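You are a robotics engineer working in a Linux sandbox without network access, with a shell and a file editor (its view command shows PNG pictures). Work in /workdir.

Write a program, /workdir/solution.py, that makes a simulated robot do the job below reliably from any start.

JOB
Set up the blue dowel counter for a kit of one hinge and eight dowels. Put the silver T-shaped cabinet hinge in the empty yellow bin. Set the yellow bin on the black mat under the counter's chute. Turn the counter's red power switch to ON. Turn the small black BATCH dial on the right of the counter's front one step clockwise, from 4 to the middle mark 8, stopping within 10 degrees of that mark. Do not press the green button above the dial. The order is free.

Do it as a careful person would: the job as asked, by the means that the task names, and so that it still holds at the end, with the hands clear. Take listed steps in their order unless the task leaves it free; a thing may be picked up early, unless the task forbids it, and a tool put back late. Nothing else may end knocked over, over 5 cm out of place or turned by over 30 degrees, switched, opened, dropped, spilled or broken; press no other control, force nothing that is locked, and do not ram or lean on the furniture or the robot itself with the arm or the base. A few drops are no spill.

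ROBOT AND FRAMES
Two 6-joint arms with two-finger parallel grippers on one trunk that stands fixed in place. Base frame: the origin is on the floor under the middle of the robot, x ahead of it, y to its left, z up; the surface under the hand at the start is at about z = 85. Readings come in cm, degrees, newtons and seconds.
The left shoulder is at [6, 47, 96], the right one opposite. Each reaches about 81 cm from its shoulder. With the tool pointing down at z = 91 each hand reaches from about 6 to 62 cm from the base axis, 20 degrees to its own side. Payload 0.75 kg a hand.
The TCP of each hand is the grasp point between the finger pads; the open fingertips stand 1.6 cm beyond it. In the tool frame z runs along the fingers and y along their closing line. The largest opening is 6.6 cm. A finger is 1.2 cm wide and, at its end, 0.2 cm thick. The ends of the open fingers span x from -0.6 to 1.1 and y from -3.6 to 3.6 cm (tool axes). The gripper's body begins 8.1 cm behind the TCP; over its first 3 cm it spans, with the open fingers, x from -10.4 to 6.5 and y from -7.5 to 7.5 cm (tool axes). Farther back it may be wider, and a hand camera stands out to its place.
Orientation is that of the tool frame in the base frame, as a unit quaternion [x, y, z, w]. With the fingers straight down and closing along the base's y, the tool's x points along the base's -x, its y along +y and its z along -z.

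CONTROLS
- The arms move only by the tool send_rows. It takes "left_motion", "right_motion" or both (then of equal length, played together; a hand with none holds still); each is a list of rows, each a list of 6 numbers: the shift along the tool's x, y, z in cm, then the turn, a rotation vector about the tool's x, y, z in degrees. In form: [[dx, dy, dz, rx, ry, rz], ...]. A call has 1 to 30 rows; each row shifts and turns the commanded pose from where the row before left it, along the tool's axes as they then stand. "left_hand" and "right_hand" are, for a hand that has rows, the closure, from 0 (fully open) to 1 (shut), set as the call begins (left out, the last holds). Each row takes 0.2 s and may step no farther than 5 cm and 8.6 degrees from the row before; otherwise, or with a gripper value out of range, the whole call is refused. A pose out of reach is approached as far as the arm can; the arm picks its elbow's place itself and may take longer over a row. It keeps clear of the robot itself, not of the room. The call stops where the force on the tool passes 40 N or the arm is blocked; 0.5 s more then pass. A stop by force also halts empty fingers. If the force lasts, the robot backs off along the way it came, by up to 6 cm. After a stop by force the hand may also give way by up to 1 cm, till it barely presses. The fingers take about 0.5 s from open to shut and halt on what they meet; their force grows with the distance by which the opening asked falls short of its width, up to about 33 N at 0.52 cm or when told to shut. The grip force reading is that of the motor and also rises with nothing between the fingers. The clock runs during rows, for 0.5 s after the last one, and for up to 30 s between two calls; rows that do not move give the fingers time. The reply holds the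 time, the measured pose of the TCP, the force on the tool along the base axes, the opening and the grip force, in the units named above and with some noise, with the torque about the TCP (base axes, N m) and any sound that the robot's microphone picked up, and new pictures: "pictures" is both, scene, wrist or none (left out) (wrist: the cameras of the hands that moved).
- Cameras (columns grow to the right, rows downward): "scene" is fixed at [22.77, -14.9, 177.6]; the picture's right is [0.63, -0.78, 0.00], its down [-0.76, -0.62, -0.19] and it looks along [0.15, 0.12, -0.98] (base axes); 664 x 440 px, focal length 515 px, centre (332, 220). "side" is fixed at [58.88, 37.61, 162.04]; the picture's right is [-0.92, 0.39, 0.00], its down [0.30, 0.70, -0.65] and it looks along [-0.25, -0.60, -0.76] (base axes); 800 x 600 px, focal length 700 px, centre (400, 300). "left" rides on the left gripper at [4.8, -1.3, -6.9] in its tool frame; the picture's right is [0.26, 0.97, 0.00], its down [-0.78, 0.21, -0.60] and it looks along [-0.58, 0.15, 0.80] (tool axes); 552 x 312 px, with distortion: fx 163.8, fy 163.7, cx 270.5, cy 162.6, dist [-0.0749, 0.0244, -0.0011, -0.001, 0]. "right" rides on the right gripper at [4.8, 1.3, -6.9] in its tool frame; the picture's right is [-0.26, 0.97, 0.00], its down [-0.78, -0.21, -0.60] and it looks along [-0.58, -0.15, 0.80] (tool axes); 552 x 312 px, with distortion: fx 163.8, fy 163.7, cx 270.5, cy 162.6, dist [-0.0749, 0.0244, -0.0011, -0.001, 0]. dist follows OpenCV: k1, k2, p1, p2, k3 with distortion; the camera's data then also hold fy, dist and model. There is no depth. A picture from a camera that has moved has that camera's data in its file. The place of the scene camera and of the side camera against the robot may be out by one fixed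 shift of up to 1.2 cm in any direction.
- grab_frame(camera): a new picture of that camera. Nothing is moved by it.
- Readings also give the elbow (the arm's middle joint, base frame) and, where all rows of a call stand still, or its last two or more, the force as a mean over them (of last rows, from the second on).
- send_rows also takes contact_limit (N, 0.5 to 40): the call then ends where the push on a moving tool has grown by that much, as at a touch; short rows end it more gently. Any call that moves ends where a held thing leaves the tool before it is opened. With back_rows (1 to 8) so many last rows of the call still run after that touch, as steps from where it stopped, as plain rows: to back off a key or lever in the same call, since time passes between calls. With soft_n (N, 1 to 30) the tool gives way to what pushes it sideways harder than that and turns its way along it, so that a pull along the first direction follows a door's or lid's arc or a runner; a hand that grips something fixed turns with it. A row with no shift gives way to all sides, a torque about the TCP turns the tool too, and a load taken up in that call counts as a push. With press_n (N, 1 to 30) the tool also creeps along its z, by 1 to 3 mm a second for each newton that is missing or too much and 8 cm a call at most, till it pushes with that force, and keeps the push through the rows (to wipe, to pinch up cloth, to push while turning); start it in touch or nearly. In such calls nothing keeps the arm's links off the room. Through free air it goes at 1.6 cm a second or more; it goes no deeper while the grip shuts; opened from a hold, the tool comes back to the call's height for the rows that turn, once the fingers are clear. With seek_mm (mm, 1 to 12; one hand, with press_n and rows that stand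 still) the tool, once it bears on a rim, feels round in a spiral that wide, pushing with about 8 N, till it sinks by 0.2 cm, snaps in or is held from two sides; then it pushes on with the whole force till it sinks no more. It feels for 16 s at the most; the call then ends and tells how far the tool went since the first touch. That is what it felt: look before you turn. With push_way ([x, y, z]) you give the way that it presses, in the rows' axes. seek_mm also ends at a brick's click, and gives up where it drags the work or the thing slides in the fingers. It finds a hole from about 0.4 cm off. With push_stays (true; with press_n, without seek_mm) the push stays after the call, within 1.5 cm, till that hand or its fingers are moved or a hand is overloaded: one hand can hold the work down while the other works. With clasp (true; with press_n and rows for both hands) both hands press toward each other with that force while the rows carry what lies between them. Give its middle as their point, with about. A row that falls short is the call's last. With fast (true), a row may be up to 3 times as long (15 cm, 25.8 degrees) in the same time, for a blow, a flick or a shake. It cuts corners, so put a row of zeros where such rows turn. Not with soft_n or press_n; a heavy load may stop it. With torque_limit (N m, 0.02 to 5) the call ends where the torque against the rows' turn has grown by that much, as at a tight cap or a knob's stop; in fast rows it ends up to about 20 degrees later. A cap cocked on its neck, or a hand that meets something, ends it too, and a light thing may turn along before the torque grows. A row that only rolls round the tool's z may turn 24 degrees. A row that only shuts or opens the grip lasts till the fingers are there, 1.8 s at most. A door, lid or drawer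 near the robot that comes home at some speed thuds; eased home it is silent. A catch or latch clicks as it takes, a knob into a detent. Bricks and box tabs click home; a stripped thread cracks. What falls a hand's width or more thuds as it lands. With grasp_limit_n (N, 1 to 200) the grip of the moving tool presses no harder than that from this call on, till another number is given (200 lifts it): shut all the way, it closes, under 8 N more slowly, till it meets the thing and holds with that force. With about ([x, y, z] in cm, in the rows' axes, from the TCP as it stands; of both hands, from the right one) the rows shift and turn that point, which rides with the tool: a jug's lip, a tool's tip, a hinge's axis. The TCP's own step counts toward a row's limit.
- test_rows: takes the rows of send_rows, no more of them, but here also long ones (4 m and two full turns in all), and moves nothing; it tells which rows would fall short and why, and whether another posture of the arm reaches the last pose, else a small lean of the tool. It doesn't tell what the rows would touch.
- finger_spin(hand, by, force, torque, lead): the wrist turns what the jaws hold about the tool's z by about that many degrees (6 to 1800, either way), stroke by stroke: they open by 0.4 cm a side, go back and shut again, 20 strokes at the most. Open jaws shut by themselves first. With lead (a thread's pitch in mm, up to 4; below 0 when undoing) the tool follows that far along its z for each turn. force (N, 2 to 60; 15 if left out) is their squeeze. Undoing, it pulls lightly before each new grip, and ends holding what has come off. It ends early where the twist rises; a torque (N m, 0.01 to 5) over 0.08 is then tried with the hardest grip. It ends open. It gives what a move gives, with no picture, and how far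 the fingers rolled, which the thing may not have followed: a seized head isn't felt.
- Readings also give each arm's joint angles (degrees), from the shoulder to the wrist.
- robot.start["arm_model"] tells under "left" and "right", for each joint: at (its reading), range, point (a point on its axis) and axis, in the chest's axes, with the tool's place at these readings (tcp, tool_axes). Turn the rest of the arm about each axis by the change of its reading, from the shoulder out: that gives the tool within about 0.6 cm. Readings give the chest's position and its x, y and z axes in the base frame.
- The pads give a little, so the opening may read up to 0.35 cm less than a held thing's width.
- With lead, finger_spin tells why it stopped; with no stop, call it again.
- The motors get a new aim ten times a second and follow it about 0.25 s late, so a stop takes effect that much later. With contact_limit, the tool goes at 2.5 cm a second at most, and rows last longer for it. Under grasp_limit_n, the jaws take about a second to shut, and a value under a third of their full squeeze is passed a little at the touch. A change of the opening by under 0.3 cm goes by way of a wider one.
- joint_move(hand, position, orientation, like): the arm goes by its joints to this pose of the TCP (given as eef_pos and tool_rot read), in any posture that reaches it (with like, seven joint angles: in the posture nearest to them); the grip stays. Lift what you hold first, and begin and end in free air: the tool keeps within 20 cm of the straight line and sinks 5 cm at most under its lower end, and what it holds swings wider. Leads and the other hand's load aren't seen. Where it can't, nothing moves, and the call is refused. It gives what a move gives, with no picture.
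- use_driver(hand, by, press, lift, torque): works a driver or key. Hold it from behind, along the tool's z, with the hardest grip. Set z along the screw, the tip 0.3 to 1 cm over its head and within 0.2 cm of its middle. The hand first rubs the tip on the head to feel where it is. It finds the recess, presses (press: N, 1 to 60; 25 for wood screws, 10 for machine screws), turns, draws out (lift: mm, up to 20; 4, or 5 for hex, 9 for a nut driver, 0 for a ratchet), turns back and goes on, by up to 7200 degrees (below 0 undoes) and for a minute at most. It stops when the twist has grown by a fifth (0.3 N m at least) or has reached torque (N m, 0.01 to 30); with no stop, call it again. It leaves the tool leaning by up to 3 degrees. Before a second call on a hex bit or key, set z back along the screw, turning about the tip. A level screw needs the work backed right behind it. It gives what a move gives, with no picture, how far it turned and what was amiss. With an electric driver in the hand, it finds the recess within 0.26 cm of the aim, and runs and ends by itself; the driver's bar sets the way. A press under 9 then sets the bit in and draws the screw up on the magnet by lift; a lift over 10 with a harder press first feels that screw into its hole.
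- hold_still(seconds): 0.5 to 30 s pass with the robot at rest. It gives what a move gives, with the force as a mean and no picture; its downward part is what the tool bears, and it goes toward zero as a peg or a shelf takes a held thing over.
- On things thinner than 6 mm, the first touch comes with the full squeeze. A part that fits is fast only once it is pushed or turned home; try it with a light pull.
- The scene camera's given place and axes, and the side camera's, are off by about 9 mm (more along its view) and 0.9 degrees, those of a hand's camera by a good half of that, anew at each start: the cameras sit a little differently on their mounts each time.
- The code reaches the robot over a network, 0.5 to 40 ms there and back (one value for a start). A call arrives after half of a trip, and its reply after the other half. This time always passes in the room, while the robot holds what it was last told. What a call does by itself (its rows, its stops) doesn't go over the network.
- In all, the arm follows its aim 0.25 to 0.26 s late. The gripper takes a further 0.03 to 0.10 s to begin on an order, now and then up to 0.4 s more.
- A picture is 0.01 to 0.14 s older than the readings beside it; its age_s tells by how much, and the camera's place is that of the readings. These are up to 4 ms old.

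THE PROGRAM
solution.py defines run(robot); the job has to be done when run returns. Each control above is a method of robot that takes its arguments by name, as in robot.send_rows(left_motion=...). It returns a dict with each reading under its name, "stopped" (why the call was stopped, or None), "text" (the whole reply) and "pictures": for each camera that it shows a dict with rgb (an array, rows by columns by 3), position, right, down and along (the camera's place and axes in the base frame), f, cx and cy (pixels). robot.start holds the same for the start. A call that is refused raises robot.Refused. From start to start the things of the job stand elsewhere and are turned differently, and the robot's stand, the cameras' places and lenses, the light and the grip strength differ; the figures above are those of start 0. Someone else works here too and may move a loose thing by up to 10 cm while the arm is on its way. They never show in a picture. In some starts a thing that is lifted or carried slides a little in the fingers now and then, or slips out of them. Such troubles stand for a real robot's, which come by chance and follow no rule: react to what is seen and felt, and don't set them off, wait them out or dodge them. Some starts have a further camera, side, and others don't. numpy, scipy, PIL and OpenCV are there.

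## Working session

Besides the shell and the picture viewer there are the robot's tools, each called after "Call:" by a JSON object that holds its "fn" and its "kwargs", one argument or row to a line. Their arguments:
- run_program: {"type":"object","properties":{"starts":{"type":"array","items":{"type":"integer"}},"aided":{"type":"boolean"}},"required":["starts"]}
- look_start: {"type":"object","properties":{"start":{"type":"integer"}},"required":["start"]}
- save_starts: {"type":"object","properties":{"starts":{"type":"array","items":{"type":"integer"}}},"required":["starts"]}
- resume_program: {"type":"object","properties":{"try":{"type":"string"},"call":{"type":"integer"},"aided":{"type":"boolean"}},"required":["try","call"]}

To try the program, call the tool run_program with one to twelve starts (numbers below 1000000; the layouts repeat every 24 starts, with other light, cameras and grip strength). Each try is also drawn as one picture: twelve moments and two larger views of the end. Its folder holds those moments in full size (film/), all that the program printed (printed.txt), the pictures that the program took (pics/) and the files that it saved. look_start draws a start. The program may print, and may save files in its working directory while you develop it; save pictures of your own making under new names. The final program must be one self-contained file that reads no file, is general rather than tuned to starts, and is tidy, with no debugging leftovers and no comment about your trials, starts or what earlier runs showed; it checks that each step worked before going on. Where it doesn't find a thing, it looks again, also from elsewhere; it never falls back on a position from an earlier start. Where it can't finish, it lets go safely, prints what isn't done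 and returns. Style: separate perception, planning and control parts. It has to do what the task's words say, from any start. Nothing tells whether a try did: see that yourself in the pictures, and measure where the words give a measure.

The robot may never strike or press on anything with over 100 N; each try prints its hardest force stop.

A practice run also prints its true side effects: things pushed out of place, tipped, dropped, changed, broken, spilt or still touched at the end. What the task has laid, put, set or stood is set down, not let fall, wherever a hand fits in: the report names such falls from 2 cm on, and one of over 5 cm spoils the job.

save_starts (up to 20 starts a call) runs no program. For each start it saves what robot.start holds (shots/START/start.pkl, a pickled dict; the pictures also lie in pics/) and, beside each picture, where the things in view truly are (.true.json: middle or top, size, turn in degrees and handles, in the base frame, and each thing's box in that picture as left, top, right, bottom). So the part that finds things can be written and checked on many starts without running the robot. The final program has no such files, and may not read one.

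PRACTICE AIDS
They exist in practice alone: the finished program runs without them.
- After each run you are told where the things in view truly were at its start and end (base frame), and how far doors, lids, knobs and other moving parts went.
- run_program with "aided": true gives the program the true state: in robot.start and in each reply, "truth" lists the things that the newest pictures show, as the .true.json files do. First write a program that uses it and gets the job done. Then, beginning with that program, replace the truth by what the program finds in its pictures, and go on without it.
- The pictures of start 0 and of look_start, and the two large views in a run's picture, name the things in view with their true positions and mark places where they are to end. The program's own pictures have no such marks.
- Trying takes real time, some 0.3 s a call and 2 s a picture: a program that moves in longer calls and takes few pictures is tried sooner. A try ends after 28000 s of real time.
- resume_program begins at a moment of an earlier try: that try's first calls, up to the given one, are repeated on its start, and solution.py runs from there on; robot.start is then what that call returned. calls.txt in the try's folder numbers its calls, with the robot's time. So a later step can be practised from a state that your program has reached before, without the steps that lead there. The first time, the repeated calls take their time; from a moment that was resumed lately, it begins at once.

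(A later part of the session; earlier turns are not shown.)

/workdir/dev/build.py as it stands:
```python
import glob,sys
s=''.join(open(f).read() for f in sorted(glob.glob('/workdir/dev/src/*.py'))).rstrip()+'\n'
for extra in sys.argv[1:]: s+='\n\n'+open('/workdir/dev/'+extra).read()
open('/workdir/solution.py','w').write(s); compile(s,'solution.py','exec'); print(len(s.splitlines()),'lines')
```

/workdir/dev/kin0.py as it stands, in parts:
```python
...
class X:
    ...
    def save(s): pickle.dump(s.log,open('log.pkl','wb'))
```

Call:
{"fn": "run_program", "kwargs": {
  "starts": [252,253,254,255,256,257,258,259,260,261,262,263]
}}

```text
start 252: the program ran to its end; ended at 233 s after 180 calls; force stops 0; side effects: none; picture: runs/020_start252/film.png
truly, at the start (base frame, cm): cup hinge middle [39.5, 2.1, 86.5], turned 19.0 degrees; counting bin middle [42.7, 24.9, 87.5], turned 176.0 degrees; dowel counter mat top [44.8, -5.0, 85.8], turned -90.0 degrees; dowel counter power switch middle [54.5, 6.5, 99.0], turned to 0.0 degrees (shut 0.0, open 90.0); dowel counter batch dial middle [54.5, -16.5, 99.0], turned to 0.0 degrees (shut 0.0, open 120.0); cup hinge cup middle [34.5, 0.4, 86.5], turned to -0.0 degrees (shut 0.0, open 100.0); dowel counter count button middle [54.8, -18.0, 107.5], slid to -0.0 (shut 0.0, open 0.5); angle bracket middle [37.2, 40.0, 86.8], turned -147.0 degrees; kit a bag middle [41.8, -37.0, 85.2]; angle bracket middle [44.2, 42.3, 86.8], turned -115.0 degrees; angle bracket middle [39.9, 44.1, 86.8], turned 25.0 degrees
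truly, at the end (base frame, cm): cup hinge middle [46.8, -5.5, 86.9], turned -21.0 degrees; counting bin middle [44.7, -4.8, 88.3], turned 90.0 degrees; dowel counter mat top [44.8, -5.0, 85.8], turned -90.0 degrees; dowel counter power switch middle [54.5, 6.5, 99.0], turned to 90.0 degrees (shut 0.0, open 90.0); dowel counter batch dial middle [54.5, -16.5, 99.0], turned to 59.6 degrees (shut 0.0, open 120.0); counting scale article dial middle [38.6, 61.0, 93.8], turned to 0.0 degrees (shut 0.0, open 120.0); angle bracket middle [39.9, 44.1, 86.8], turned 25.0 degrees; angle bracket middle [37.2, 40.0, 86.8], turned -147.0 degrees; counting scale tare button middle [38.8, 80.0, 93.5], slid to -0.0 (shut 0.0, open 0.5); sealer arm middle [57.8, -68.8, 102.6], turned to -0.0 degrees (shut 0.0, open 24.0); angle bracket middle [44.2, 42.3, 86.8], turned -115.0 degrees; scale pan middle [55.8, 70.0, 94.6], slid to -0.0 (shut -0.3, open 1.4); kit a bag middle [41.8, -37.0, 85.2]
truly, parts that move: dowel counter power switch turns from 0 (shut) to 90 (open) degrees: 0 at the start, 0 to 90 on the way, 90 at the end; dowel counter batch dial turns from 0 (shut) to 120 (open) degrees: 0 at the start, 0 to 59.6 on the way, 59.6 at the end; cup hinge cup turns from 0 (shut) to 100 (open) degrees: -0 at the start, -0 to -0 on the way, 0 at the end; dowel counter count button slides from 0 (shut) to 5 (open) mm: -0 at the start, -0 to -0 on the way, -0 at the end; counting scale article dial turns from 0 (shut) to 120 (open) degrees: 0 at the start, 0 to 0 on the way, 0 at the end; counting scale tare button slides from 0 (shut) to 5 (open) mm: -0 at the start, -0 to -0 on the way, -0 at the end; scale pan slides from -3 (shut) to 14 (open) mm: -0 at the start, -0 to -0 on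 the way, -0 at the end; sealer arm turns from 0 (shut) to 24 (open) degrees: -0 at the start, -0 to -0 on the way, -0 at the end
Done: turn the batch dial to 8
Done: put the hinge in the bin
Done: set the bin on the mat
Done: turn the power switch on

start 253: the program ran to its end; ended at 300 s after 229 calls; force stops 0; side effects: none; picture: runs/020_start253/film.png
truly, at the start (base frame, cm): cup hinge middle [41.3, -12.3, 86.5], turned -161.0 degrees; counting bin middle [46.7, 20.5, 87.5], turned 104.0 degrees; dowel counter mat top [44.8, -5.0, 85.8], turned -90.0 degrees; dowel counter power switch middle [54.5, 6.5, 99.0], turned to 0.0 degrees (shut 0.0, open 90.0); dowel counter batch dial middle [54.5, -16.5, 99.0], turned to 0.0 degrees (shut 0.0, open 120.0); dowel counter count button middle [54.8, -18.0, 107.5], slid to -0.0 (shut 0.0, open 0.5); cup hinge cup middle [46.3, -10.6, 86.5], turned to -0.0 degrees (shut 0.0, open 100.0); angle bracket middle [37.2, 40.0, 86.8], turned -147.0 degrees; kit a bag middle [41.8, -37.0, 85.2]; angle bracket middle [44.2, 42.3, 86.8], turned -115.0 degrees; angle bracket middle [39.9, 44.1, 86.8], turned 25.0 degrees
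truly, at the end (base frame, cm): cup hinge middle [42.5, -4.7, 86.9], turned 179.0 degrees; counting bin middle [44.6, -5.2, 88.3], turned 90.0 degrees; dowel counter mat top [44.8, -5.0, 85.8], turned -90.0 degrees; dowel counter power switch middle [54.5, 6.5, 99.0], turned to 90.0 degrees (shut 0.0, open 90.0); dowel counter batch dial middle [54.5, -16.5, 99.0], turned to 60.9 degrees (shut 0.0, open 120.0); angle bracket middle [37.2, 40.0, 86.8], turned -147.0 degrees; sealer arm middle [57.8, -68.8, 102.6], turned to -0.0 degrees (shut 0.0, open 24.0); angle bracket middle [44.2, 42.3, 86.8], turned -115.0 degrees; kit a bag middle [41.8, -37.0, 85.2]
truly, parts that move: dowel counter power switch turns from 0 (shut) to 90 (open) degrees: 0 at the start, 0 to 90 on the way, 90 at the end; dowel counter batch dial turns from 0 (shut) to 120 (open) degrees: 0 at the start, 0 to 60.9 on the way, 60.9 at the end; dowel counter count button slides from 0 (shut) to 5 (open) mm: -0 at the start, -0 to -0 on the way, -0 at the end; cup hinge cup turns from 0 (shut) to 100 (open) degrees: -0 at the start, -0 to -0 on the way, 0 at the end; counting scale article dial turns from 0 (shut) to 120 (open) degrees: 0 at the start, 0 to 0 on the way, 0 at the end; scale pan slides from -3 (shut) to 14 (open) mm: -0 at the start, -0 to -0 on the way, -0 at the end; counting scale tare button slides from 0 (shut) to 5 (open) mm: -0 at the start, -0 to -0 on the way, -0 at the end; sealer arm turns from 0 (shut) to 24 (open) degrees: -0 at the start, -0 to -0 on the way, -0 at the end
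Done: turn the batch dial to 8
Done: put the hinge in the bin
Done: set the bin on the mat
Done: turn the power switch on

start 254: the program ran to its end; ended at 320 s after 230 calls; force stops 0; side effects: none; picture: runs/020_start254/film.png
truly, at the start (base frame, cm): cup hinge middle [38.8, -12.9, 86.5], turned -46.0 degrees; counting bin middle [46.2, 9.7, 87.5], turned -25.0 degrees; dowel counter mat top [44.8, -15.0, 85.8], turned -90.0 degrees; dowel counter power switch middle [54.5, -3.5, 99.0], turned to 0.0 degrees (shut 0.0, open 90.0); dowel counter batch dial middle [54.5, -26.5, 99.0], turned to 0.0 degrees (shut 0.0, open 120.0); dowel counter count button middle [54.8, -28.0, 107.5], slid to -0.0 (shut 0.0, open 0.5); cup hinge cup middle [35.2, -9.0, 86.5], turned to -0.0 degrees (shut 0.0, open 100.0); angle bracket middle [37.2, 30.0, 86.8], turned -147.0 degrees; angle bracket middle [44.2, 32.3, 86.8], turned -115.0 degrees; angle bracket middle [39.9, 34.1, 86.8], turned 25.0 degrees; kit a bag middle [41.8, -47.0, 85.2]
truly, at the end (base frame, cm): cup hinge middle [45.9, -17.5, 87.0], turned -80.0 degrees; counting bin middle [45.0, -15.3, 88.3], turned -90.0 degrees; dowel counter mat top [44.8, -15.0, 85.8], turned -90.0 degrees; dowel counter power switch middle [54.5, -3.5, 99.0], turned to 90.0 degrees (shut 0.0, open 90.0); dowel counter batch dial middle [54.5, -26.5, 99.0], turned to 60.2 degrees (shut 0.0, open 120.0); counting scale article dial middle [38.6, 51.0, 93.8], turned to 0.0 degrees (shut 0.0, open 120.0); kit a bag middle [41.8, -47.0, 85.2]; scale pan middle [55.8, 60.0, 94.6], slid to -0.0 (shut -0.3, open 1.4); angle bracket middle [39.9, 34.1, 86.8], turned 25.0 degrees; dowel counter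 count button middle [54.8, -28.0, 107.5], slid to -0.0 (shut 0.0, open 0.5); angle bracket middle [37.2, 30.0, 86.8], turned -147.0 degrees; sealer arm middle [57.8, -78.8, 102.6], turned to -0.0 degrees (shut 0.0, open 24.0); angle bracket middle [44.2, 32.3, 86.8], turned -115.0 degrees
truly, parts that move: dowel counter power switch turns from 0 (shut) to 90 (open) degrees: 0 at the start, 0 to 90 on the way, 90 at the end; dowel counter batch dial turns from 0 (shut) to 120 (open) degrees: 0 at the start, 0 to 60.2 on the way, 60.2 at the end; dowel counter count button slides from 0 (shut) to 5 (open) mm: -0 at the start, -0 to -0 on the way, -0 at the end; cup hinge cup turns from 0 (shut) to 100 (open) degrees: -0 at the start, -0 to 2.3 on the way, 1.8 at the end; counting scale article dial turns from 0 (shut) to 120 (open) degrees: 0 at the start, 0 to 0 on the way, 0 at the end; counting scale tare button slides from 0 (shut) to 5 (open) mm: -0 at the start, -0 to -0 on the way, -0 at the end; scale pan slides from -3 (shut) to 14 (open) mm: -0 at the start, -0 to -0 on the way, -0 at the end; sealer arm turns from 0 (shut) to 24 (open) degrees: -0 at the start, -0 to -0 on the way, -0 at the end
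Done: turn the batch dial to 8
Done: put the hinge in the bin
Done: set the bin on the mat
Done: turn the power switch on

start 255: the program ran to its end; ended at 421 s after 267 calls; force stops 0; side effects: none; picture: runs/020_start255/film.png
truly, at the start (base frame, cm): cup hinge middle [37.1, -8.0, 86.5], turned -35.0 degrees; counting bin middle [52.0, 25.8, 87.5], turned -124.0 degrees; dowel counter mat top [44.8, -5.0, 85.8], turned -90.0 degrees; dowel counter power switch middle [54.5, 6.5, 99.0], turned to 0.0 degrees (shut 0.0, open 90.0); dowel counter batch dial middle [54.5, -16.5, 99.0], turned to 0.0 degrees (shut 0.0, open 120.0); cup hinge cup middle [32.8, -5.0, 86.5], turned to -0.0 degrees (shut 0.0, open 100.0); dowel counter count button middle [54.8, -18.0, 107.5], slid to -0.0 (shut 0.0, open 0.5); angle bracket middle [37.2, 40.0, 86.8], turned -147.0 degrees; angle bracket middle [44.2, 42.3, 86.8], turned -115.0 degrees; angle bracket middle [39.9, 44.1, 86.8], turned 25.0 degrees; kit a bag middle [41.8, -37.0, 85.2]
truly, at the end (base frame, cm): cup hinge middle [43.7, -2.7, 87.0], turned 78.0 degrees; counting bin middle [44.6, -5.0, 88.3], turned -90.0 degrees; dowel counter mat top [44.8, -5.0, 85.8], turned -90.0 degrees; dowel counter power switch middle [54.5, 6.5, 99.0], turned to 90.0 degrees (shut 0.0, open 90.0); dowel counter batch dial middle [54.5, -16.5, 99.0], turned to 60.4 degrees (shut 0.0, open 120.0); angle bracket middle [39.9, 44.1, 86.8], turned 25.0 degrees; angle bracket middle [37.2, 40.0, 86.8], turned -147.0 degrees; sealer arm middle [57.8, -68.8, 102.6], turned to -0.0 degrees (shut 0.0, open 24.0); angle bracket middle [44.2, 42.3, 86.8], turned -115.0 degrees; kit a bag middle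 [41.8, -37.0, 85.2]
truly, parts that move: dowel counter power switch turns from 0 (shut) to 90 (open) degrees: 0 at the start, 0 to 90 on the way, 90 at the end; dowel counter batch dial turns from 0 (shut) to 120 (open) degrees: 0 at the start, 0 to 60.4 on the way, 60.4 at the end; cup hinge cup turns from 0 (shut) to 100 (open) degrees: -0 at the start, -0 to 3.2 on the way, 2 at the end; dowel counter count button slides from 0 (shut) to 5 (open) mm: -0 at the start, -0 to -0 on the way, -0 at the end; counting scale article dial turns from 0 (shut) to 120 (open) degrees: 0 at the start, 0 to 0 on the way, 0 at the end; counting scale tare button slides from 0 (shut) to 5 (open) mm: -0 at the start, -0 to -0 on the way, -0 at the end; scale pan slides from -3 (shut) to 14 (open) mm: -0 at the start, -0 to -0 on the way, -0 at the end; sealer arm turns from 0 (shut) to 24 (open) degrees: -0 at the start, -0 to -0 on the way, -0 at the end
Setback: the bin isn't where the hinge can be taken.
Setback: the left arm stopped: stopped in row 8 (left hand): the held thing left the tool; the commanded pose is now the measured one.
Done: turn the batch dial to 8
Done: put the hinge in the bin
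Done: set the bin on the mat
Done: turn the power switch on

start 256: the program ran to its end; ended at 233 s after 178 calls; force stops 0; side effects: none; picture: runs/020_start256/film.png
truly, at the start (base frame, cm): cup hinge middle [45.0, -2.5, 86.5], turned -160.0 degrees; counting bin middle [49.2, 21.6, 87.5], turned 128.0 degrees; dowel counter mat top [49.8, 0.0, 85.8], turned -90.0 degrees; dowel counter power switch middle [59.5, 11.5, 99.0], turned to 0.0 degrees (shut 0.0, open 90.0); dowel counter batch dial middle [59.5, -11.5, 99.0], turned to 0.0 degrees (shut 0.0, open 120.0); cup hinge cup middle [50.0, -0.8, 86.5], turned to -0.0 degrees (shut 0.0, open 100.0); dowel counter count button middle [59.8, -13.0, 107.5], slid to -0.0 (shut 0.0, open 0.5); angle bracket middle [42.2, 45.0, 86.8], turned -147.0 degrees; kit a bag middle [46.8, -32.0, 85.2]; angle bracket middle [49.2, 47.3, 86.8], turned -115.0 degrees; angle bracket middle [44.9, 49.1, 86.8], turned 25.0 degrees
truly, at the end (base frame, cm): cup hinge middle [47.5, 0.5, 86.9], turned 179.0 degrees; counting bin middle [49.5, 0.1, 88.3], turned 90.0 degrees; dowel counter mat top [49.8, 0.0, 85.8], turned -90.0 degrees; dowel counter power switch middle [59.5, 11.5, 99.0], turned to 90.0 degrees (shut 0.0, open 90.0); dowel counter batch dial middle [59.5, -11.5, 99.0], turned to 59.7 degrees (shut 0.0, open 120.0); angle bracket middle [42.2, 45.0, 86.8], turned -147.0 degrees; angle bracket middle [44.9, 49.1, 86.8], turned 25.0 degrees; angle bracket middle [49.2, 47.3, 86.8], turned -115.0 degrees; sealer arm middle [62.8, -63.8, 102.6], turned to -0.0 degrees (shut 0.0, open 24.0); kit a bag middle [46.8, -32.0, 85.2]
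truly, parts that move: dowel counter power switch turns from 0 (shut) to 90 (open) degrees: 0 at the start, 0 to 90 on the way, 90 at the end; dowel counter batch dial turns from 0 (shut) to 120 (open) degrees: 0 at the start, 0 to 59.7 on the way, 59.7 at the end; cup hinge cup turns from 0 (shut) to 100 (open) degrees: -0 at the start, -0 to -0 on the way, 0 at the end; dowel counter count button slides from 0 (shut) to 5 (open) mm: -0 at the start, -0 to -0 on the way, -0 at the end; counting scale article dial turns from 0 (shut) to 120 (open) degrees: 0 at the start, 0 to 0 on the way, 0 at the end; counting scale tare button slides from 0 (shut) to 5 (open) mm: -0 at the start, -0 to -0 on the way, -0 at the end; scale pan slides from -3 (shut) to 14 (open) mm: -0 at the start, -0 to -0 on the way, -0 at the end; sealer arm turns from 0 (shut) to 24 (open) degrees: -0 at the start, -0 to -0 on the way, -0 at the end
Done: turn the batch dial to 8
Done: put the hinge in the bin
Done: set the bin on the mat
Done: turn the power switch on

start 257: the program ran to its end; ended at 228 s after 175 calls; force stops 0; side effects: none; picture: runs/020_start257/film.png
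truly, at the start (base frame, cm): cup hinge middle [43.8, 10.8, 86.5], turned -63.0 degrees; counting bin middle [39.0, 34.7, 87.5], turned -2.0 degrees; dowel counter mat top [44.8, 5.0, 85.8], turned -90.0 degrees; dowel counter power switch middle [54.5, 16.5, 99.0], turned to 0.0 degrees (shut 0.0, open 90.0); dowel counter batch dial middle [54.5, -6.5, 99.0], turned to 0.0 degrees (shut 0.0, open 120.0); dowel counter count button middle [54.8, -8.0, 107.5], slid to -0.0 (shut 0.0, open 0.5); cup hinge cup middle [41.4, 15.6, 86.5], turned to -0.0 degrees (shut 0.0, open 100.0); angle bracket middle [37.2, 50.0, 86.8], turned -147.0 degrees; kit a bag middle [41.8, -27.0, 85.2]; angle bracket middle [44.2, 52.3, 86.8], turned -115.0 degrees; angle bracket middle [39.9, 54.1, 86.8], turned 25.0 degrees
truly, at the end (base frame, cm): cup hinge middle [42.8, 4.3, 87.0], turned -161.0 degrees; counting bin middle [44.7, 5.0, 88.3], turned -90.0 degrees; dowel counter mat top [44.8, 5.0, 85.8], turned -90.0 degrees; dowel counter power switch middle [54.5, 16.5, 99.0], turned to 90.0 degrees (shut 0.0, open 90.0); dowel counter batch dial middle [54.5, -6.5, 99.0], turned to 59.9 degrees (shut 0.0, open 120.0); counting scale article dial middle [38.6, 71.0, 93.8], turned to 0.0 degrees (shut 0.0, open 120.0); angle bracket middle [37.2, 50.0, 86.8], turned -147.0 degrees; angle bracket middle [39.9, 54.1, 86.8], turned 25.0 degrees; sealer arm middle [57.8, -58.8, 102.6], turned to -0.0 degrees (shut 0.0, open 24.0); angle bracket middle [44.2, 52.3, 86.8], turned -115.0 degrees; counting scale tare button middle [38.8, 90.0, 93.5], slid to -0.0 (shut 0.0, open 0.5); scale pan middle [55.8, 80.0, 94.6], slid to -0.0 (shut -0.3, open 1.4); kit a bag middle [41.8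, -27.0, 85.2]
truly, parts that move: dowel counter power switch turns from 0 (shut) to 90 (open) degrees: 0 at the start, 0 to 90 on the way, 90 at the end; dowel counter batch dial turns from 0 (shut) to 120 (open) degrees: 0 at the start, 0 to 59.9 on the way, 59.9 at the end; dowel counter count button slides from 0 (shut) to 5 (open) mm: -0 at the start, -0 to -0 on the way, -0 at the end; cup hinge cup turns from 0 (shut) to 100 (open) degrees: -0 at the start, -0 to 0.3 on the way, 0.2 at the end; counting scale article dial turns from 0 (shut) to 120 (open) degrees: 0 at the start, 0 to 0 on the way, 0 at the end; counting scale tare button slides from 0 (shut) to 5 (open) mm: -0 at the start, -0 to -0 on the way, -0 at the end; scale pan slides from -3 (shut) to 14 (open) mm: -0 at the start, -0 to -0 on the way, -0 at the end; sealer arm turns from 0 (shut) to 24 (open) degrees: -0 at the start, -0 to -0 on the way, -0 at the end
Done: turn the batch dial to 8
Done: put the hinge in the bin
Done: set the bin on the mat
Done: turn the power switch on

start 258: the program ran to its end; ended at 292 s after 220 calls; force stops 0; side effects: none; picture: runs/020_start258/film.png
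truly, at the start (base frame, cm): cup hinge middle [50.8, -10.8, 86.5], turned -145.0 degrees; counting bin middle [47.4, 14.5, 87.5], turned 158.0 degrees; dowel counter mat top [54.8, -5.0, 85.8], turned -90.0 degrees; dowel counter power switch middle [64.5, 6.5, 99.0], turned to 0.0 degrees (shut 0.0, open 90.0); dowel counter batch dial middle [64.5, -16.5, 99.0], turned to 0.0 degrees (shut 0.0, open 120.0); dowel counter count button middle [64.8, -18.0, 107.5], slid to -0.0 (shut 0.0, open 0.5); cup hinge cup middle [55.1, -7.7, 86.5], turned to -0.0 degrees (shut 0.0, open 100.0); kit a bag middle [51.8, -37.0, 85.2]; angle bracket middle [47.2, 40.0, 86.8], turned -147.0 degrees
truly, at the end (base frame, cm): cup hinge middle [52.5, -4.7, 86.9], turned 161.0 degrees; counting bin middle [54.4, -5.2, 88.3], turned 90.0 degrees; dowel counter mat top [54.8, -5.0, 85.8], turned -90.0 degrees; dowel counter power switch middle [64.5, 6.5, 99.0], turned to 89.7 degrees (shut 0.0, open 90.0); dowel counter batch dial middle [64.5, -16.5, 99.0], turned to 59.4 degrees (shut 0.0, open 120.0); counting scale article dial middle [48.6, 61.0, 93.8], turned to 0.0 degrees (shut 0.0, open 120.0); angle bracket middle [47.2, 40.0, 86.8], turned -147.0 degrees; angle bracket middle [49.9, 44.1, 86.8], turned 25.0 degrees; angle bracket middle [54.2, 42.3, 86.8], turned -115.0 degrees; kit a bag middle [51.8, -37.0, 85.2]; sealer arm middle [67.8, -68.8, 102.6], turned to -0.0 degrees (shut 0.0, open 24.0)
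truly, parts that move: dowel counter power switch turns from 0 (shut) to 90 (open) degrees: 0 at the start, 0 to 89.7 on the way, 89.7 at the end; dowel counter batch dial turns from 0 (shut) to 120 (open) degrees: 0 at the start, 0 to 59.4 on the way, 59.4 at the end; dowel counter count button slides from 0 (shut) to 5 (open) mm: -0 at the start, -0 to -0 on the way, -0 at the end; cup hinge cup turns from 0 (shut) to 100 (open) degrees: -0 at the start, -0 to -0 on the way, -0 at the end; counting scale article dial turns from 0 (shut) to 120 (open) degrees: 0 at the start, 0 to 0 on the way, 0 at the end; sealer arm turns from 0 (shut) to 24 (open) degrees: -0 at the start, -0 to -0 on the way, -0 at the end; scale pan slides from -3 (shut) to 14 (open) mm: -0 at the start, -0 to -0 on the way, -0 at the end; counting scale tare button slides from 0 (shut) to 5 (open) mm: -0 at the start, -0 to -0 on the way, -0 at the end
Done: turn the batch dial to 8
Done: put the hinge in the bin
Done: set the bin on the mat
Done: turn the power switch on

start 259: the program ran to its end; ended at 255 s after 167 calls; force stops 0; side effects: none; picture: runs/020_start259/film.png
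truly, at the start (base frame, cm): cup hinge middle [44.4, -31.1, 86.5], turned 34.0 degrees; counting bin middle [44.1, -4.2, 87.5], turned 110.0 degrees; dowel counter mat top [44.8, -25.0, 85.8], turned -90.0 degrees; dowel counter power switch middle [54.5, -13.5, 99.0], turned to 0.0 degrees (shut 0.0, open 90.0); dowel counter batch dial middle [54.5, -36.5, 99.0], turned to 0.0 degrees (shut 0.0, open 120.0); counting scale article dial middle [38.6, 41.0, 93.8], turned to 0.0 degrees (shut 0.0, open 120.0); dowel counter count button middle [54.8, -38.0, 107.5], slid to -0.0 (shut 0.0, open 0.5); counting scale tare button middle [38.8, 60.0, 93.5], slid to -0.0 (shut 0.0, open 0.5); scale pan middle [55.8, 50.0, 94.6], slid to -0.0 (shut -0.3, open 1.4); cup hinge cup middle [40.0, -34.0, 86.5], turned to -0.0 degrees (shut 0.0, open 100.0); kit a bag middle [41.8, -57.0, 85.2]; angle bracket middle [39.9, 24.1, 86.8], turned 25.0 degrees; angle bracket middle [44.2, 22.3, 86.8], turned -115.0 degrees; angle bracket middle [37.2, 20.0, 86.8], turned -147.0 degrees; kit b bag middle [62.8, -57.0, 85.2]
truly, at the end (base frame, cm): cup hinge middle [45.6, -23.0, 86.9], turned 60.0 degrees; counting bin middle [44.6, -25.2, 88.3], turned 90.0 degrees; dowel counter mat top [44.8, -25.0, 85.8], turned -90.0 degrees; dowel counter power switch middle [54.5, -13.5, 99.0], turned to 90.0 degrees (shut 0.0, open 90.0); dowel counter batch dial middle [54.5, -36.5, 99.0], turned to 60.9 degrees (shut 0.0, open 120.0); counting scale tare button middle [38.8, 60.0, 93.5], slid to -0.0 (shut 0.0, open 0.5); counting scale article dial middle [38.6, 41.0, 93.8], turned to 0.0 degrees (shut 0.0, open 120.0); dowel counter count button middle [54.8, -38.0, 107.5], slid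 to -0.0 (shut 0.0, open 0.5); kit a bag middle [41.8, -57.0, 85.2]; scale pan middle [55.8, 50.0, 94.6], slid to -0.0 (shut -0.3, open 1.4); cup hinge cup middle [43.0, -27.6, 86.9], turned to 0.0 degrees (shut 0.0, open 100.0)
truly, parts that move: dowel counter power switch turns from 0 (shut) to 90 (open) degrees: 0 at the start, 0 to 90 on the way, 90 at the end; dowel counter batch dial turns from 0 (shut) to 120 (open) degrees: 0 at the start, 0 to 60.9 on the way, 60.9 at the end; counting scale article dial turns from 0 (shut) to 120 (open) degrees: 0 at the start, 0 to 0 on the way, 0 at the end; dowel counter count button slides from 0 (shut) to 5 (open) mm: -0 at the start, -0 to -0 on the way, -0 at the end; counting scale tare button slides from 0 (shut) to 5 (open) mm: -0 at the start, -0 to -0 on the way, -0 at the end; scale pan slides from -3 (shut) to 14 (open) mm: -0 at the start, -0 to -0 on the way, -0 at the end; cup hinge cup turns from 0 (shut) to 100 (open) degrees: -0 at the start, -0 to -0 on the way, 0 at the end; sealer arm turns from 0 (shut) to 24 (open) degrees: -0 at the start, -0 to -0 on the way, -0 at the end
Done: turn the batch dial to 8
Done: put the hinge in the bin
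Done: set the bin on the mat
Done: turn the power switch on

start 260: the program ran to its end; ended at 304 s after 228 calls; force stops 0; side effects: none; picture: runs/020_start260/film.png
truly, at the start (base frame, cm): cup hinge middle [46.9, -15.9, 86.5], turned -151.0 degrees; counting bin middle [47.0, 10.1, 87.5], turned -88.0 degrees; dowel counter mat top [49.8, -10.0, 85.8], turned -90.0 degrees; dowel counter power switch middle [59.5, 1.5, 99.0], turned to 0.0 degrees (shut 0.0, open 90.0); dowel counter batch dial middle [59.5, -21.5, 99.0], turned to 0.0 degrees (shut 0.0, open 120.0); dowel counter count button middle [59.8, -23.0, 107.5], slid to -0.0 (shut 0.0, open 0.5); cup hinge cup middle [51.5, -13.3, 86.5], turned to -0.0 degrees (shut 0.0, open 100.0); angle bracket middle [42.2, 35.0, 86.8], turned -147.0 degrees; kit a bag middle [46.8, -42.0, 85.2]; angle bracket middle [49.2, 37.3, 86.8], turned -115.0 degrees; angle bracket middle [44.9, 39.1, 86.8], turned 25.0 degrees
truly, at the end (base frame, cm): cup hinge middle [47.7, -9.7, 86.9], turned 180.0 degrees; counting bin middle [49.7, -10.1, 88.3], turned -90.0 degrees; dowel counter mat top [49.8, -10.0, 85.8], turned -90.0 degrees; dowel counter power switch middle [59.5, 1.5, 99.0], turned to 90.0 degrees (shut 0.0, open 90.0); dowel counter batch dial middle [59.5, -21.5, 99.0], turned to 60.1 degrees (shut 0.0, open 120.0); counting scale article dial middle [43.6, 56.0, 93.8], turned to 0.0 degrees (shut 0.0, open 120.0); counting scale tare button middle [43.8, 75.0, 93.5], slid to -0.0 (shut 0.0, open 0.5); angle bracket middle [44.9, 39.1, 86.8], turned 25.0 degrees; angle bracket middle [42.2, 35.0, 86.8], turned -147.0 degrees; kit a bag middle [46.8, -42.0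, 85.2]; scale pan middle [60.8, 65.0, 94.6], slid to -0.0 (shut -0.3, open 1.4); angle bracket middle [49.2, 37.3, 86.8], turned -115.0 degrees; sealer arm middle [62.8, -73.8, 102.6], turned to -0.0 degrees (shut 0.0, open 24.0)
truly, parts that move: dowel counter power switch turns from 0 (shut) to 90 (open) degrees: 0 at the start, 0 to 90 on the way, 90 at the end; dowel counter batch dial turns from 0 (shut) to 120 (open) degrees: 0 at the start, 0 to 60.1 on the way, 60.1 at the end; dowel counter count button slides from 0 (shut) to 5 (open) mm: -0 at the start, -0 to -0 on the way, -0 at the end; cup hinge cup turns from 0 (shut) to 100 (open) degrees: -0 at the start, -0 to 0.1 on the way, 0.1 at the end; counting scale article dial turns from 0 (shut) to 120 (open) degrees: 0 at the start, 0 to 0 on the way, 0 at the end; counting scale tare button slides from 0 (shut) to 5 (open) mm: -0 at the start, -0 to -0 on the way, -0 at the end; scale pan slides from -3 (shut) to 14 (open) mm: -0 at the start, -0 to -0 on the way, -0 at the end; sealer arm turns from 0 (shut) to 24 (open) degrees: -0 at the start, -0 to -0 on the way, -0 at the end
Done: turn the batch dial to 8
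Done: put the hinge in the bin
Done: set the bin on the mat
Done: turn the power switch on

start 261: the program ran to its end; ended at 251 s after 184 calls; force stops 0; side effects: none; picture: runs/020_start261/film.png
truly, at the start (base frame, cm): cup hinge middle [39.1, -8.2, 86.5], turned -41.0 degrees; counting bin middle [36.5, 26.1, 87.5], turned 21.0 degrees; dowel counter mat top [44.8, -5.0, 85.8], turned -90.0 degrees; dowel counter power switch middle [54.5, 6.5, 99.0], turned to 0.0 degrees (shut 0.0, open 90.0); dowel counter batch dial middle [54.5, -16.5, 99.0], turned to 0.0 degrees (shut 0.0, open 120.0); cup hinge cup middle [35.1, -4.7, 86.5], turned to -0.0 degrees (shut 0.0, open 100.0); dowel counter count button middle [54.8, -18.0, 107.5], slid to -0.0 (shut 0.0, open 0.5); angle bracket middle [37.2, 40.0, 86.8], turned -147.0 degrees; kit a bag middle [41.8, -37.0, 85.2]; angle bracket middle [44.2, 42.3, 86.8], turned -115.0 degrees; angle bracket middle [39.9, 44.1, 86.8], turned 25.0 degrees
truly, at the end (base frame, cm): cup hinge middle [44.3, -6.7, 86.9], turned -100.0 degrees; counting bin middle [44.1, -4.9, 88.3], turned -90.0 degrees; dowel counter mat top [44.8, -5.0, 85.8], turned -90.0 degrees; dowel counter power switch middle [54.5, 6.5, 99.0], turned to 90.0 degrees (shut 0.0, open 90.0); dowel counter batch dial middle [54.5, -16.5, 99.0], turned to 59.7 degrees (shut 0.0, open 120.0); counting scale article dial middle [38.6, 61.0, 93.8], turned to 0.0 degrees (shut 0.0, open 120.0); angle bracket middle [39.9, 44.1, 86.8], turned 25.0 degrees; angle bracket middle [37.2, 40.0, 86.8], turned -147.0 degrees; counting scale tare button middle [38.8, 80.0, 93.5], slid to -0.0 (shut 0.0, open 0.5); sealer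 arm middle [57.8, -68.8, 102.6], turned to -0.0 degrees (shut 0.0, open 24.0); angle bracket middle [44.2, 42.3, 86.8], turned -115.0 degrees; scale pan middle [55.8, 70.0, 94.6], slid to -0.0 (shut -0.3, open 1.4); kit a bag middle [41.8, -37.0, 85.2]
truly, parts that move: dowel counter power switch turns from 0 (shut) to 90 (open) degrees: 0 at the start, 0 to 90 on the way, 90 at the end; dowel counter batch dial turns from 0 (shut) to 120 (open) degrees: 0 at the start, 0 to 59.7 on the way, 59.7 at the end; cup hinge cup turns from 0 (shut) to 100 (open) degrees: -0 at the start, -0 to -0 on the way, 0 at the end; dowel counter count button slides from 0 (shut) to 5 (open) mm: -0 at the start, -0 to -0 on the way, -0 at the end; counting scale article dial turns from 0 (shut) to 120 (open) degrees: 0 at the start, 0 to 0 on the way, 0 at the end; counting scale tare button slides from 0 (shut) to 5 (open) mm: -0 at the start, -0 to -0 on the way, -0 at the end; scale pan slides from -3 (shut) to 14 (open) mm: -0 at the start, -0 to -0 on the way, -0 at the end; sealer arm turns from 0 (shut) to 24 (open) degrees: -0 at the start, -0 to -0 on the way, -0 at the end
Done: turn the batch dial to 8
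Done: put the hinge in the bin
Done: set the bin on the mat
Done: turn the power switch on

start 262: the program ran to its end; ended at 307 s after 221 calls; force stops 0; side effects: none; picture: runs/020_start262/film.png
truly, at the start (base frame, cm): cup hinge middle [40.3, -11.2, 86.5], turned -64.0 degrees; counting bin middle [48.8, 23.9, 87.5], turned -107.0 degrees; dowel counter mat top [44.8, -5.0, 85.8], turned -90.0 degrees; dowel counter power switch middle [54.5, 6.5, 99.0], turned to 0.0 degrees (shut 0.0, open 90.0); dowel counter batch dial middle [54.5, -16.5, 99.0], turned to 0.0 degrees (shut 0.0, open 120.0); cup hinge cup middle [38.0, -6.4, 86.5], turned to -0.0 degrees (shut 0.0, open 100.0); dowel counter count button middle [54.8, -18.0, 107.5], slid to -0.0 (shut 0.0, open 0.5); angle bracket middle [37.2, 40.0, 86.8], turned -147.0 degrees; kit a bag middle [41.8, -37.0, 85.2]; angle bracket middle [44.2, 42.3, 86.8], turned -115.0 degrees; angle bracket middle [39.9, 44.1, 86.8], turned 25.0 degrees
truly, at the end (base frame, cm): cup hinge middle [43.2, -5.1, 87.0], turned -160.0 degrees; counting bin middle [45.2, -5.0, 88.3], turned -89.0 degrees; dowel counter mat top [44.8, -5.0, 85.8], turned -90.0 degrees; dowel counter power switch middle [54.5, 6.5, 99.0], turned to 90.0 degrees (shut 0.0, open 90.0); dowel counter batch dial middle [54.5, -16.5, 99.0], turned to 60.0 degrees (shut 0.0, open 120.0); counting scale article dial middle [38.6, 61.0, 93.8], turned to 0.0 degrees (shut 0.0, open 120.0); angle bracket middle [39.9, 44.1, 86.8], turned 25.0 degrees; angle bracket middle [37.2, 40.0, 86.8], turned -147.0 degrees; sealer arm middle [57.8, -68.8, 102.6], turned to -0.0 degrees (shut 0.0, open 24.0); angle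 bracket middle [44.2, 42.3, 86.8], turned -115.0 degrees; scale pan middle [55.8, 70.0, 94.6], slid to -0.0 (shut -0.3, open 1.4); kit a bag middle [41.8, -37.0, 85.2]
truly, parts that move: dowel counter power switch turns from 0 (shut) to 90 (open) degrees: 0 at the start, 0 to 90 on the way, 90 at the end; dowel counter batch dial turns from 0 (shut) to 120 (open) degrees: 0 at the start, 0 to 60 on the way, 60 at the end; cup hinge cup turns from 0 (shut) to 100 (open) degrees: -0 at the start, -0 to 0.3 on the way, 0.2 at the end; dowel counter count button slides from 0 (shut) to 5 (open) mm: -0 at the start, -0 to -0 on the way, -0 at the end; counting scale article dial turns from 0 (shut) to 120 (open) degrees: 0 at the start, 0 to 0 on the way, 0 at the end; scale pan slides from -3 (shut) to 14 (open) mm: -0 at the start, -0 to -0 on the way, -0 at the end; sealer arm turns from 0 (shut) to 24 (open) degrees: -0 at the start, -0 to -0 on the way, -0 at the end; counting scale tare button slides from 0 (shut) to 5 (open) mm: -0 at the start, -0 to -0 on the way, -0 at the end
Done: turn the batch dial to 8
Done: put the hinge in the bin
Done: set the bin on the mat
Done: turn the power switch on

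start 263: the program ran to its end; ended at 389 s after 248 calls; force stops 0; side effects: none; picture: runs/020_start263/film.png
truly, at the start (base frame, cm): cup hinge middle [47.9, -4.6, 86.5], turned 99.0 degrees; counting bin middle [50.7, 21.1, 87.5], turned 25.0 degrees; dowel counter mat top [49.8, 0.0, 85.8], turned -90.0 degrees; dowel counter power switch middle [59.5, 11.5, 99.0], turned to 0.0 degrees (shut 0.0, open 90.0); dowel counter batch dial middle [59.5, -11.5, 99.0], turned to 0.0 degrees (shut 0.0, open 120.0); cup hinge cup middle [48.8, -9.8, 86.5], turned to -0.0 degrees (shut 0.0, open 100.0); dowel counter count button middle [59.8, -13.0, 107.5], slid to -0.0 (shut 0.0, open 0.5); kit a bag middle [46.8, -32.0, 85.2]; angle bracket middle [42.2, 45.0, 86.8], turned -147.0 degrees
truly, at the end (base frame, cm): cup hinge middle [47.7, 0.1, 86.9], turned 178.0 degrees; counting bin middle [49.5, 0.0, 88.3], turned 90.0 degrees; dowel counter mat top [49.8, 0.0, 85.8], turned -90.0 degrees; dowel counter power switch middle [59.5, 11.5, 99.0], turned to 90.0 degrees (shut 0.0, open 90.0); dowel counter batch dial middle [59.5, -11.5, 99.0], turned to 60.4 degrees (shut 0.0, open 120.0); angle bracket middle [49.2, 47.3, 86.8], turned -115.0 degrees; sealer arm middle [62.8, -63.8, 102.6], turned to -0.0 degrees (shut 0.0, open 24.0); kit a bag middle [46.8, -32.0, 85.2]
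truly, parts that move: dowel counter power switch turns from 0 (shut) to 90 (open) degrees: 0 at the start, 0 to 90 on the way, 90 at the end; dowel counter batch dial turns from 0 (shut) to 120 (open) degrees: 0 at the start, 0 to 60.4 on the way, 60.4 at the end; cup hinge cup turns from 0 (shut) to 100 (open) degrees: -0 at the start, -0 to 0.1 on the way, 0 at the end; dowel counter count button slides from 0 (shut) to 5 (open) mm: -0 at the start, -0 to -0 on the way, -0 at the end; counting scale article dial turns from 0 (shut) to 120 (open) degrees: 0 at the start, 0 to 0 on the way, 0 at the end; counting scale tare button slides from 0 (shut) to 5 (open) mm: -0 at the start, -0 to -0 on the way, -0 at the end; scale pan slides from -3 (shut) to 14 (open) mm: -0 at the start, -0 to -0 on the way, -0 at the end; sealer arm turns from 0 (shut) to 24 (open) degrees: -0 at the start, -0 to -0 on the way, -0 at the end
Setback: the hinge isn't in the fingers.
Setback: the hinge isn't in the fingers.
Done: turn the batch dial to 8
Done: put the hinge in the bin
Done: set the bin on the mat
Done: turn the power switch on
```

View /workdir/runs/020_start263/film.png

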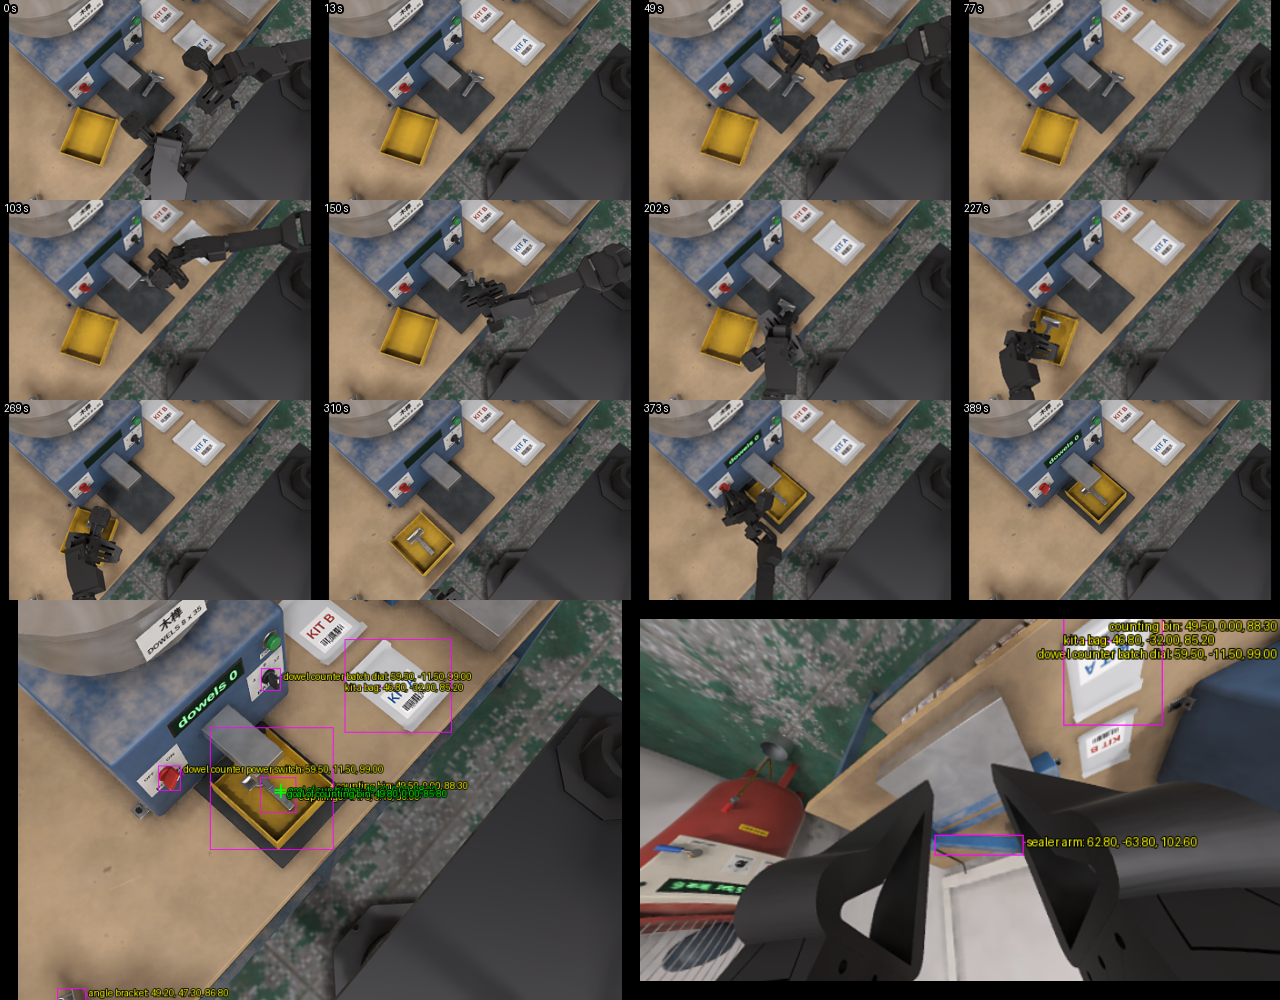

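View /workdir/runs/020_start255/film.png

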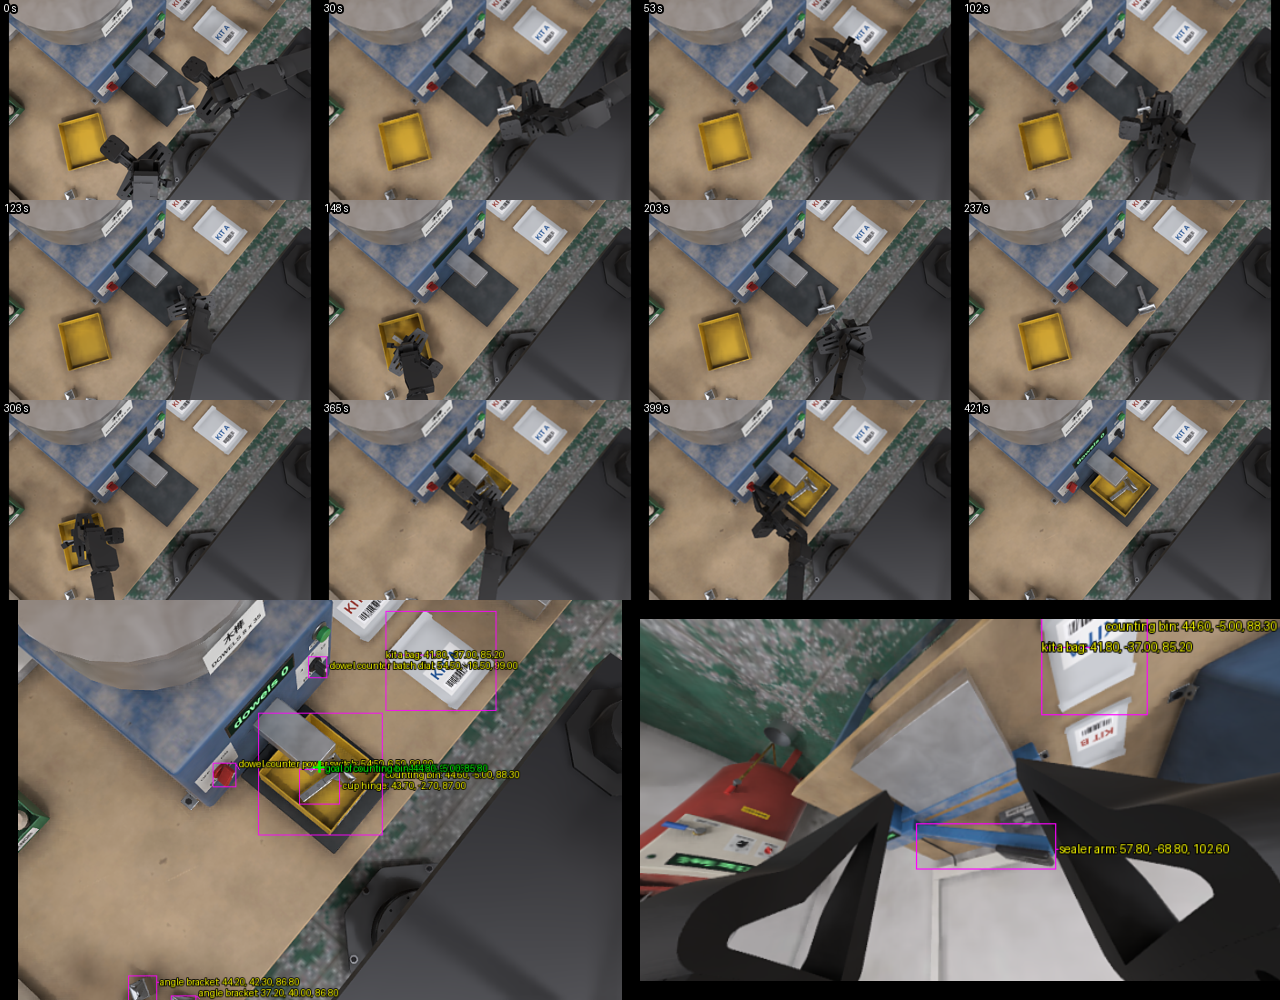

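```bash
cd /workdir; cmp solution.py dev/solution_v018.py && cmp solution.py runs/020_start263/solution.py && echo same; grep -H Setback runs/018*/printed.txt runs/020*/printed.txt | cut -c1-170; for s in 018_start243 018_start244 018_start246 020_start255 020_start263; do echo $s $(ls runs/$s/pics | grep scene.png | cut -c1-3); done
```

```text
same
runs/018_start243/printed.txt:Setback: the hinge isn't in the fingers.
runs/018_start243/printed.txt:Setback: the left arm stopped: stopped in row 13 (left hand): the held thing left the tool; the commanded pose is now the measured one.
runs/018_start244/printed.txt:Setback: the left arm stopped: stopped in row 12 (left hand): the held thing left the tool; the commanded pose is now the measured one.
runs/018_start246/printed.txt:Setback: the hinge or its goal isn't seen where the hand can get at it.
runs/018_start250/printed.txt:Setback: the left arm stopped: stopped in row 20 (left hand): the force on the tool passed its limit at 40 N (the readings are from after th
runs/020_start255/printed.txt:Setback: the bin isn't where the hinge can be taken.
runs/020_start255/printed.txt:Setback: the left arm stopped: stopped in row 8 (left hand): the held thing left the tool; the commanded pose is now the measured one.
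runs/020_start263/printed.txt:Setback: the hinge isn't in the fingers.
runs/020_start263/printed.txt:Setback: the hinge isn't in the fingers.
018_start243 000 014 016 069 077 082 087 105 134 138 142 158 165 170 183 188 200 205 219 224 241 246 253 257 261 269 282 289 293 297 319 350
018_start244 000 014 016 066 094 099 104 123 132 136 140 149 165 175 179 183 206 234
018_start246 000 014 016 065 092 096 100 122 132 136 140 149 165 174 178 188 195 201 205 213 225 234 238 242 263 272 276 280 302 335
020_start255 000 013 015 069 098 103 108 120 124 144 154 158 162 180 190 194 199 210 214 228 233 237 241 262 294
020_start263 000 014 016 065 072 075 079 094 103 106 109 128 150 153 156 165 179 185 188 191 208 216 219 222 244 273
```

```bash
cd /workdir/runs/020_start255/pics; ls | grep png | sed -n 20,50p | tr '\n' ' '; python -c "
from PIL import Image
names=['120_scene','121_left','124_scene','125_left']
o=Image.new('RGB',(1440,880))
for i,n in enumerate(names):
    m=Image.open(n+'.png'); m=m.resize((int(m.width*440/m.height),440)); o.paste(m,((i%2)*664,(i//2)*440))
o.save('/tmp/k255.png')"; cd /workdir/dev; ls; sed -n 1,30p g7.py
```

```text
070_side.png 074_left.png 076_left.png 079_left.png 084_left.png 087_left.png 098_scene.png 099_side.png 100_left.png 103_scene.png 104_side.png 105_left.png 108_scene.png 109_side.png 110_left.png 120_scene.png 121_side.png 122_left.png 124_scene.png 125_side.png 126_left.png 144_scene.png 145_side.png 154_scene.png 155_side.png 156_left.png 158_scene.png 159_side.png 160_left.png 162_scene.png 163_side.png D.pkl
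build.py
c1.py
calib.py
common.py
devlog.py
e.py
ed.py
ev.py
ev0.pkl
ev1.pkl
evs.py
f1.pkl
f1.py
fing.py
g1.py
g2.py
g3.py
g3_0.pkl
g3_1.pkl
g4.py
g5.py
g6.py
g7.py
g8.py
h1.py
h2.py
h3.py
kin0.py
m0.jpg
m1.jpg
m1.png
mk.py
noside.py
o0.txt
o1.txt
poses.pkl
solution_v018.py
src
src_bak1
src_bak2
src_bak3
st.py
stress.py
stress2.py
summ.py
sv
t1.py
t10.py
t11.py
t12.py
t13.py
t2.py
t3.py
t4.py
t5.py
t6.py
t7.py
t8.py
t9.py
vw.py
from g2 import *
rng=np.random.default_rng(5); C=[]
while len(C)<48:
    i=len(C)%24; arms,b,h=setup(i)
    p=frame(b[:3,3]+about_z(rng.uniform(0,360))@[rng.uniform(6,10),0,0],(0,0,yaw_of(b)+rng.uniform(-90,90)))
    sk=apply(p,BinCargo.skin)
    if min(BODY.distance(sk).min(),MAT.distance(sk).min())<.5 or sk[:,0].min()<-24: continue
    C.append((i,arms,p,at_rest(p@frame(-HINGE_MIDDLE),HINGE_MIDDLE,p)))
for c in C[int(sys.argv[1])::2]:
    w,o=seq(*c,whole=True); print(o if w>15 else 'easy',end='\n' if w>15 else ' ',flush=True)Traceback (most recent call last):
  File "<string>", line 6, in <module>
    m=Image.open(n+'.png'); m=m.resize((int(m.width*440/m.height),440)); o.paste(m,((i%2)*664,(i//2)*440))
    fp = builtins.open(filename, "rb")
FileNotFoundError: [Errno 2] No such file or directory: '121_left.png'
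```

View /tmp/k255.png

```text
The path /tmp/k255.png does not exist. Please provide a valid path.
```

```bash
cd /workdir/runs/020_start255/pics; python -c "
from PIL import Image
names=['120_scene','121_side','122_left','124_scene','125_side','126_left']
o=Image.new('RGB',(1540,660)); xs=[0,500,945]
for i,n in enumerate(names):
    m=Image.open(n+'.png'); m=m.resize((int(m.width*330/m.height),330)); o.paste(m,(xs[i%3],(i//3)*330))
o.save('/tmp/k255.png')"; cd /workdir/dev; cat vw.py; python build.py devlog.py
```

```text
from t5 import *
np.set_printoptions(suppress=True,linewidth=200)
def views(run):
    out=[]
    for n,d in enumerate(pickle.load(open((glob.glob(f'/workdir/runs/{run}/views.pkl')+glob.glob(f'/workdir/dev/sv/{run}/views.pkl'))[0],'rb'))):
        g=d['given']; v=View(dict(rgb=d['rgb'],position=g[:3,3],right=g[:3,0],down=g[:3,1],along=g[:3,2],f=d['focal'][0],fy=d['focal'][1],cx=d['centre'][0]+.5,cy=d['centre'][1]+.5,dist=d['lens']))
        v.pose=d['pose']; v.name=d['name']; v.n=n; v.readings=d['readings']; v.truth=d['truth']; v.screens=[Box(*b,pose=p) for b,p in d['screens']]; out.append(v)
    return out
def tp(v,name):
    m=v.truth['dowel counter mat']['top']; t=v.truth[name]; c=np.array(t['centre'])-[m[0]+11,m[1],85]
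    return frame(c-[0,0,2.5],(0,0,t['yaw']-90)) if 'bin' in name else frame(c-[0,0,.7],(0,0,t['yaw']+180))
def show(v,sets=(),size=(552,312)):
    im=np.ascontiguousarray(v.rgb.astype(np.uint8))
    for b,c in sets: draw(v,b,im,c)
    im=cv2.resize(im,size); cv2.putText(im,f'{v.n} {v.name}',(4,16),0,.55,(255,0,255),2); return im
if __name__=='__main__':
    ims=[]
    for a in sys.argv[1:]:
        if not a.isdigit(): V=views(a)
        else: ims.append(show(V[int(a)]))
    mont(ims,3,'m0.jpg')
1796 lines
```

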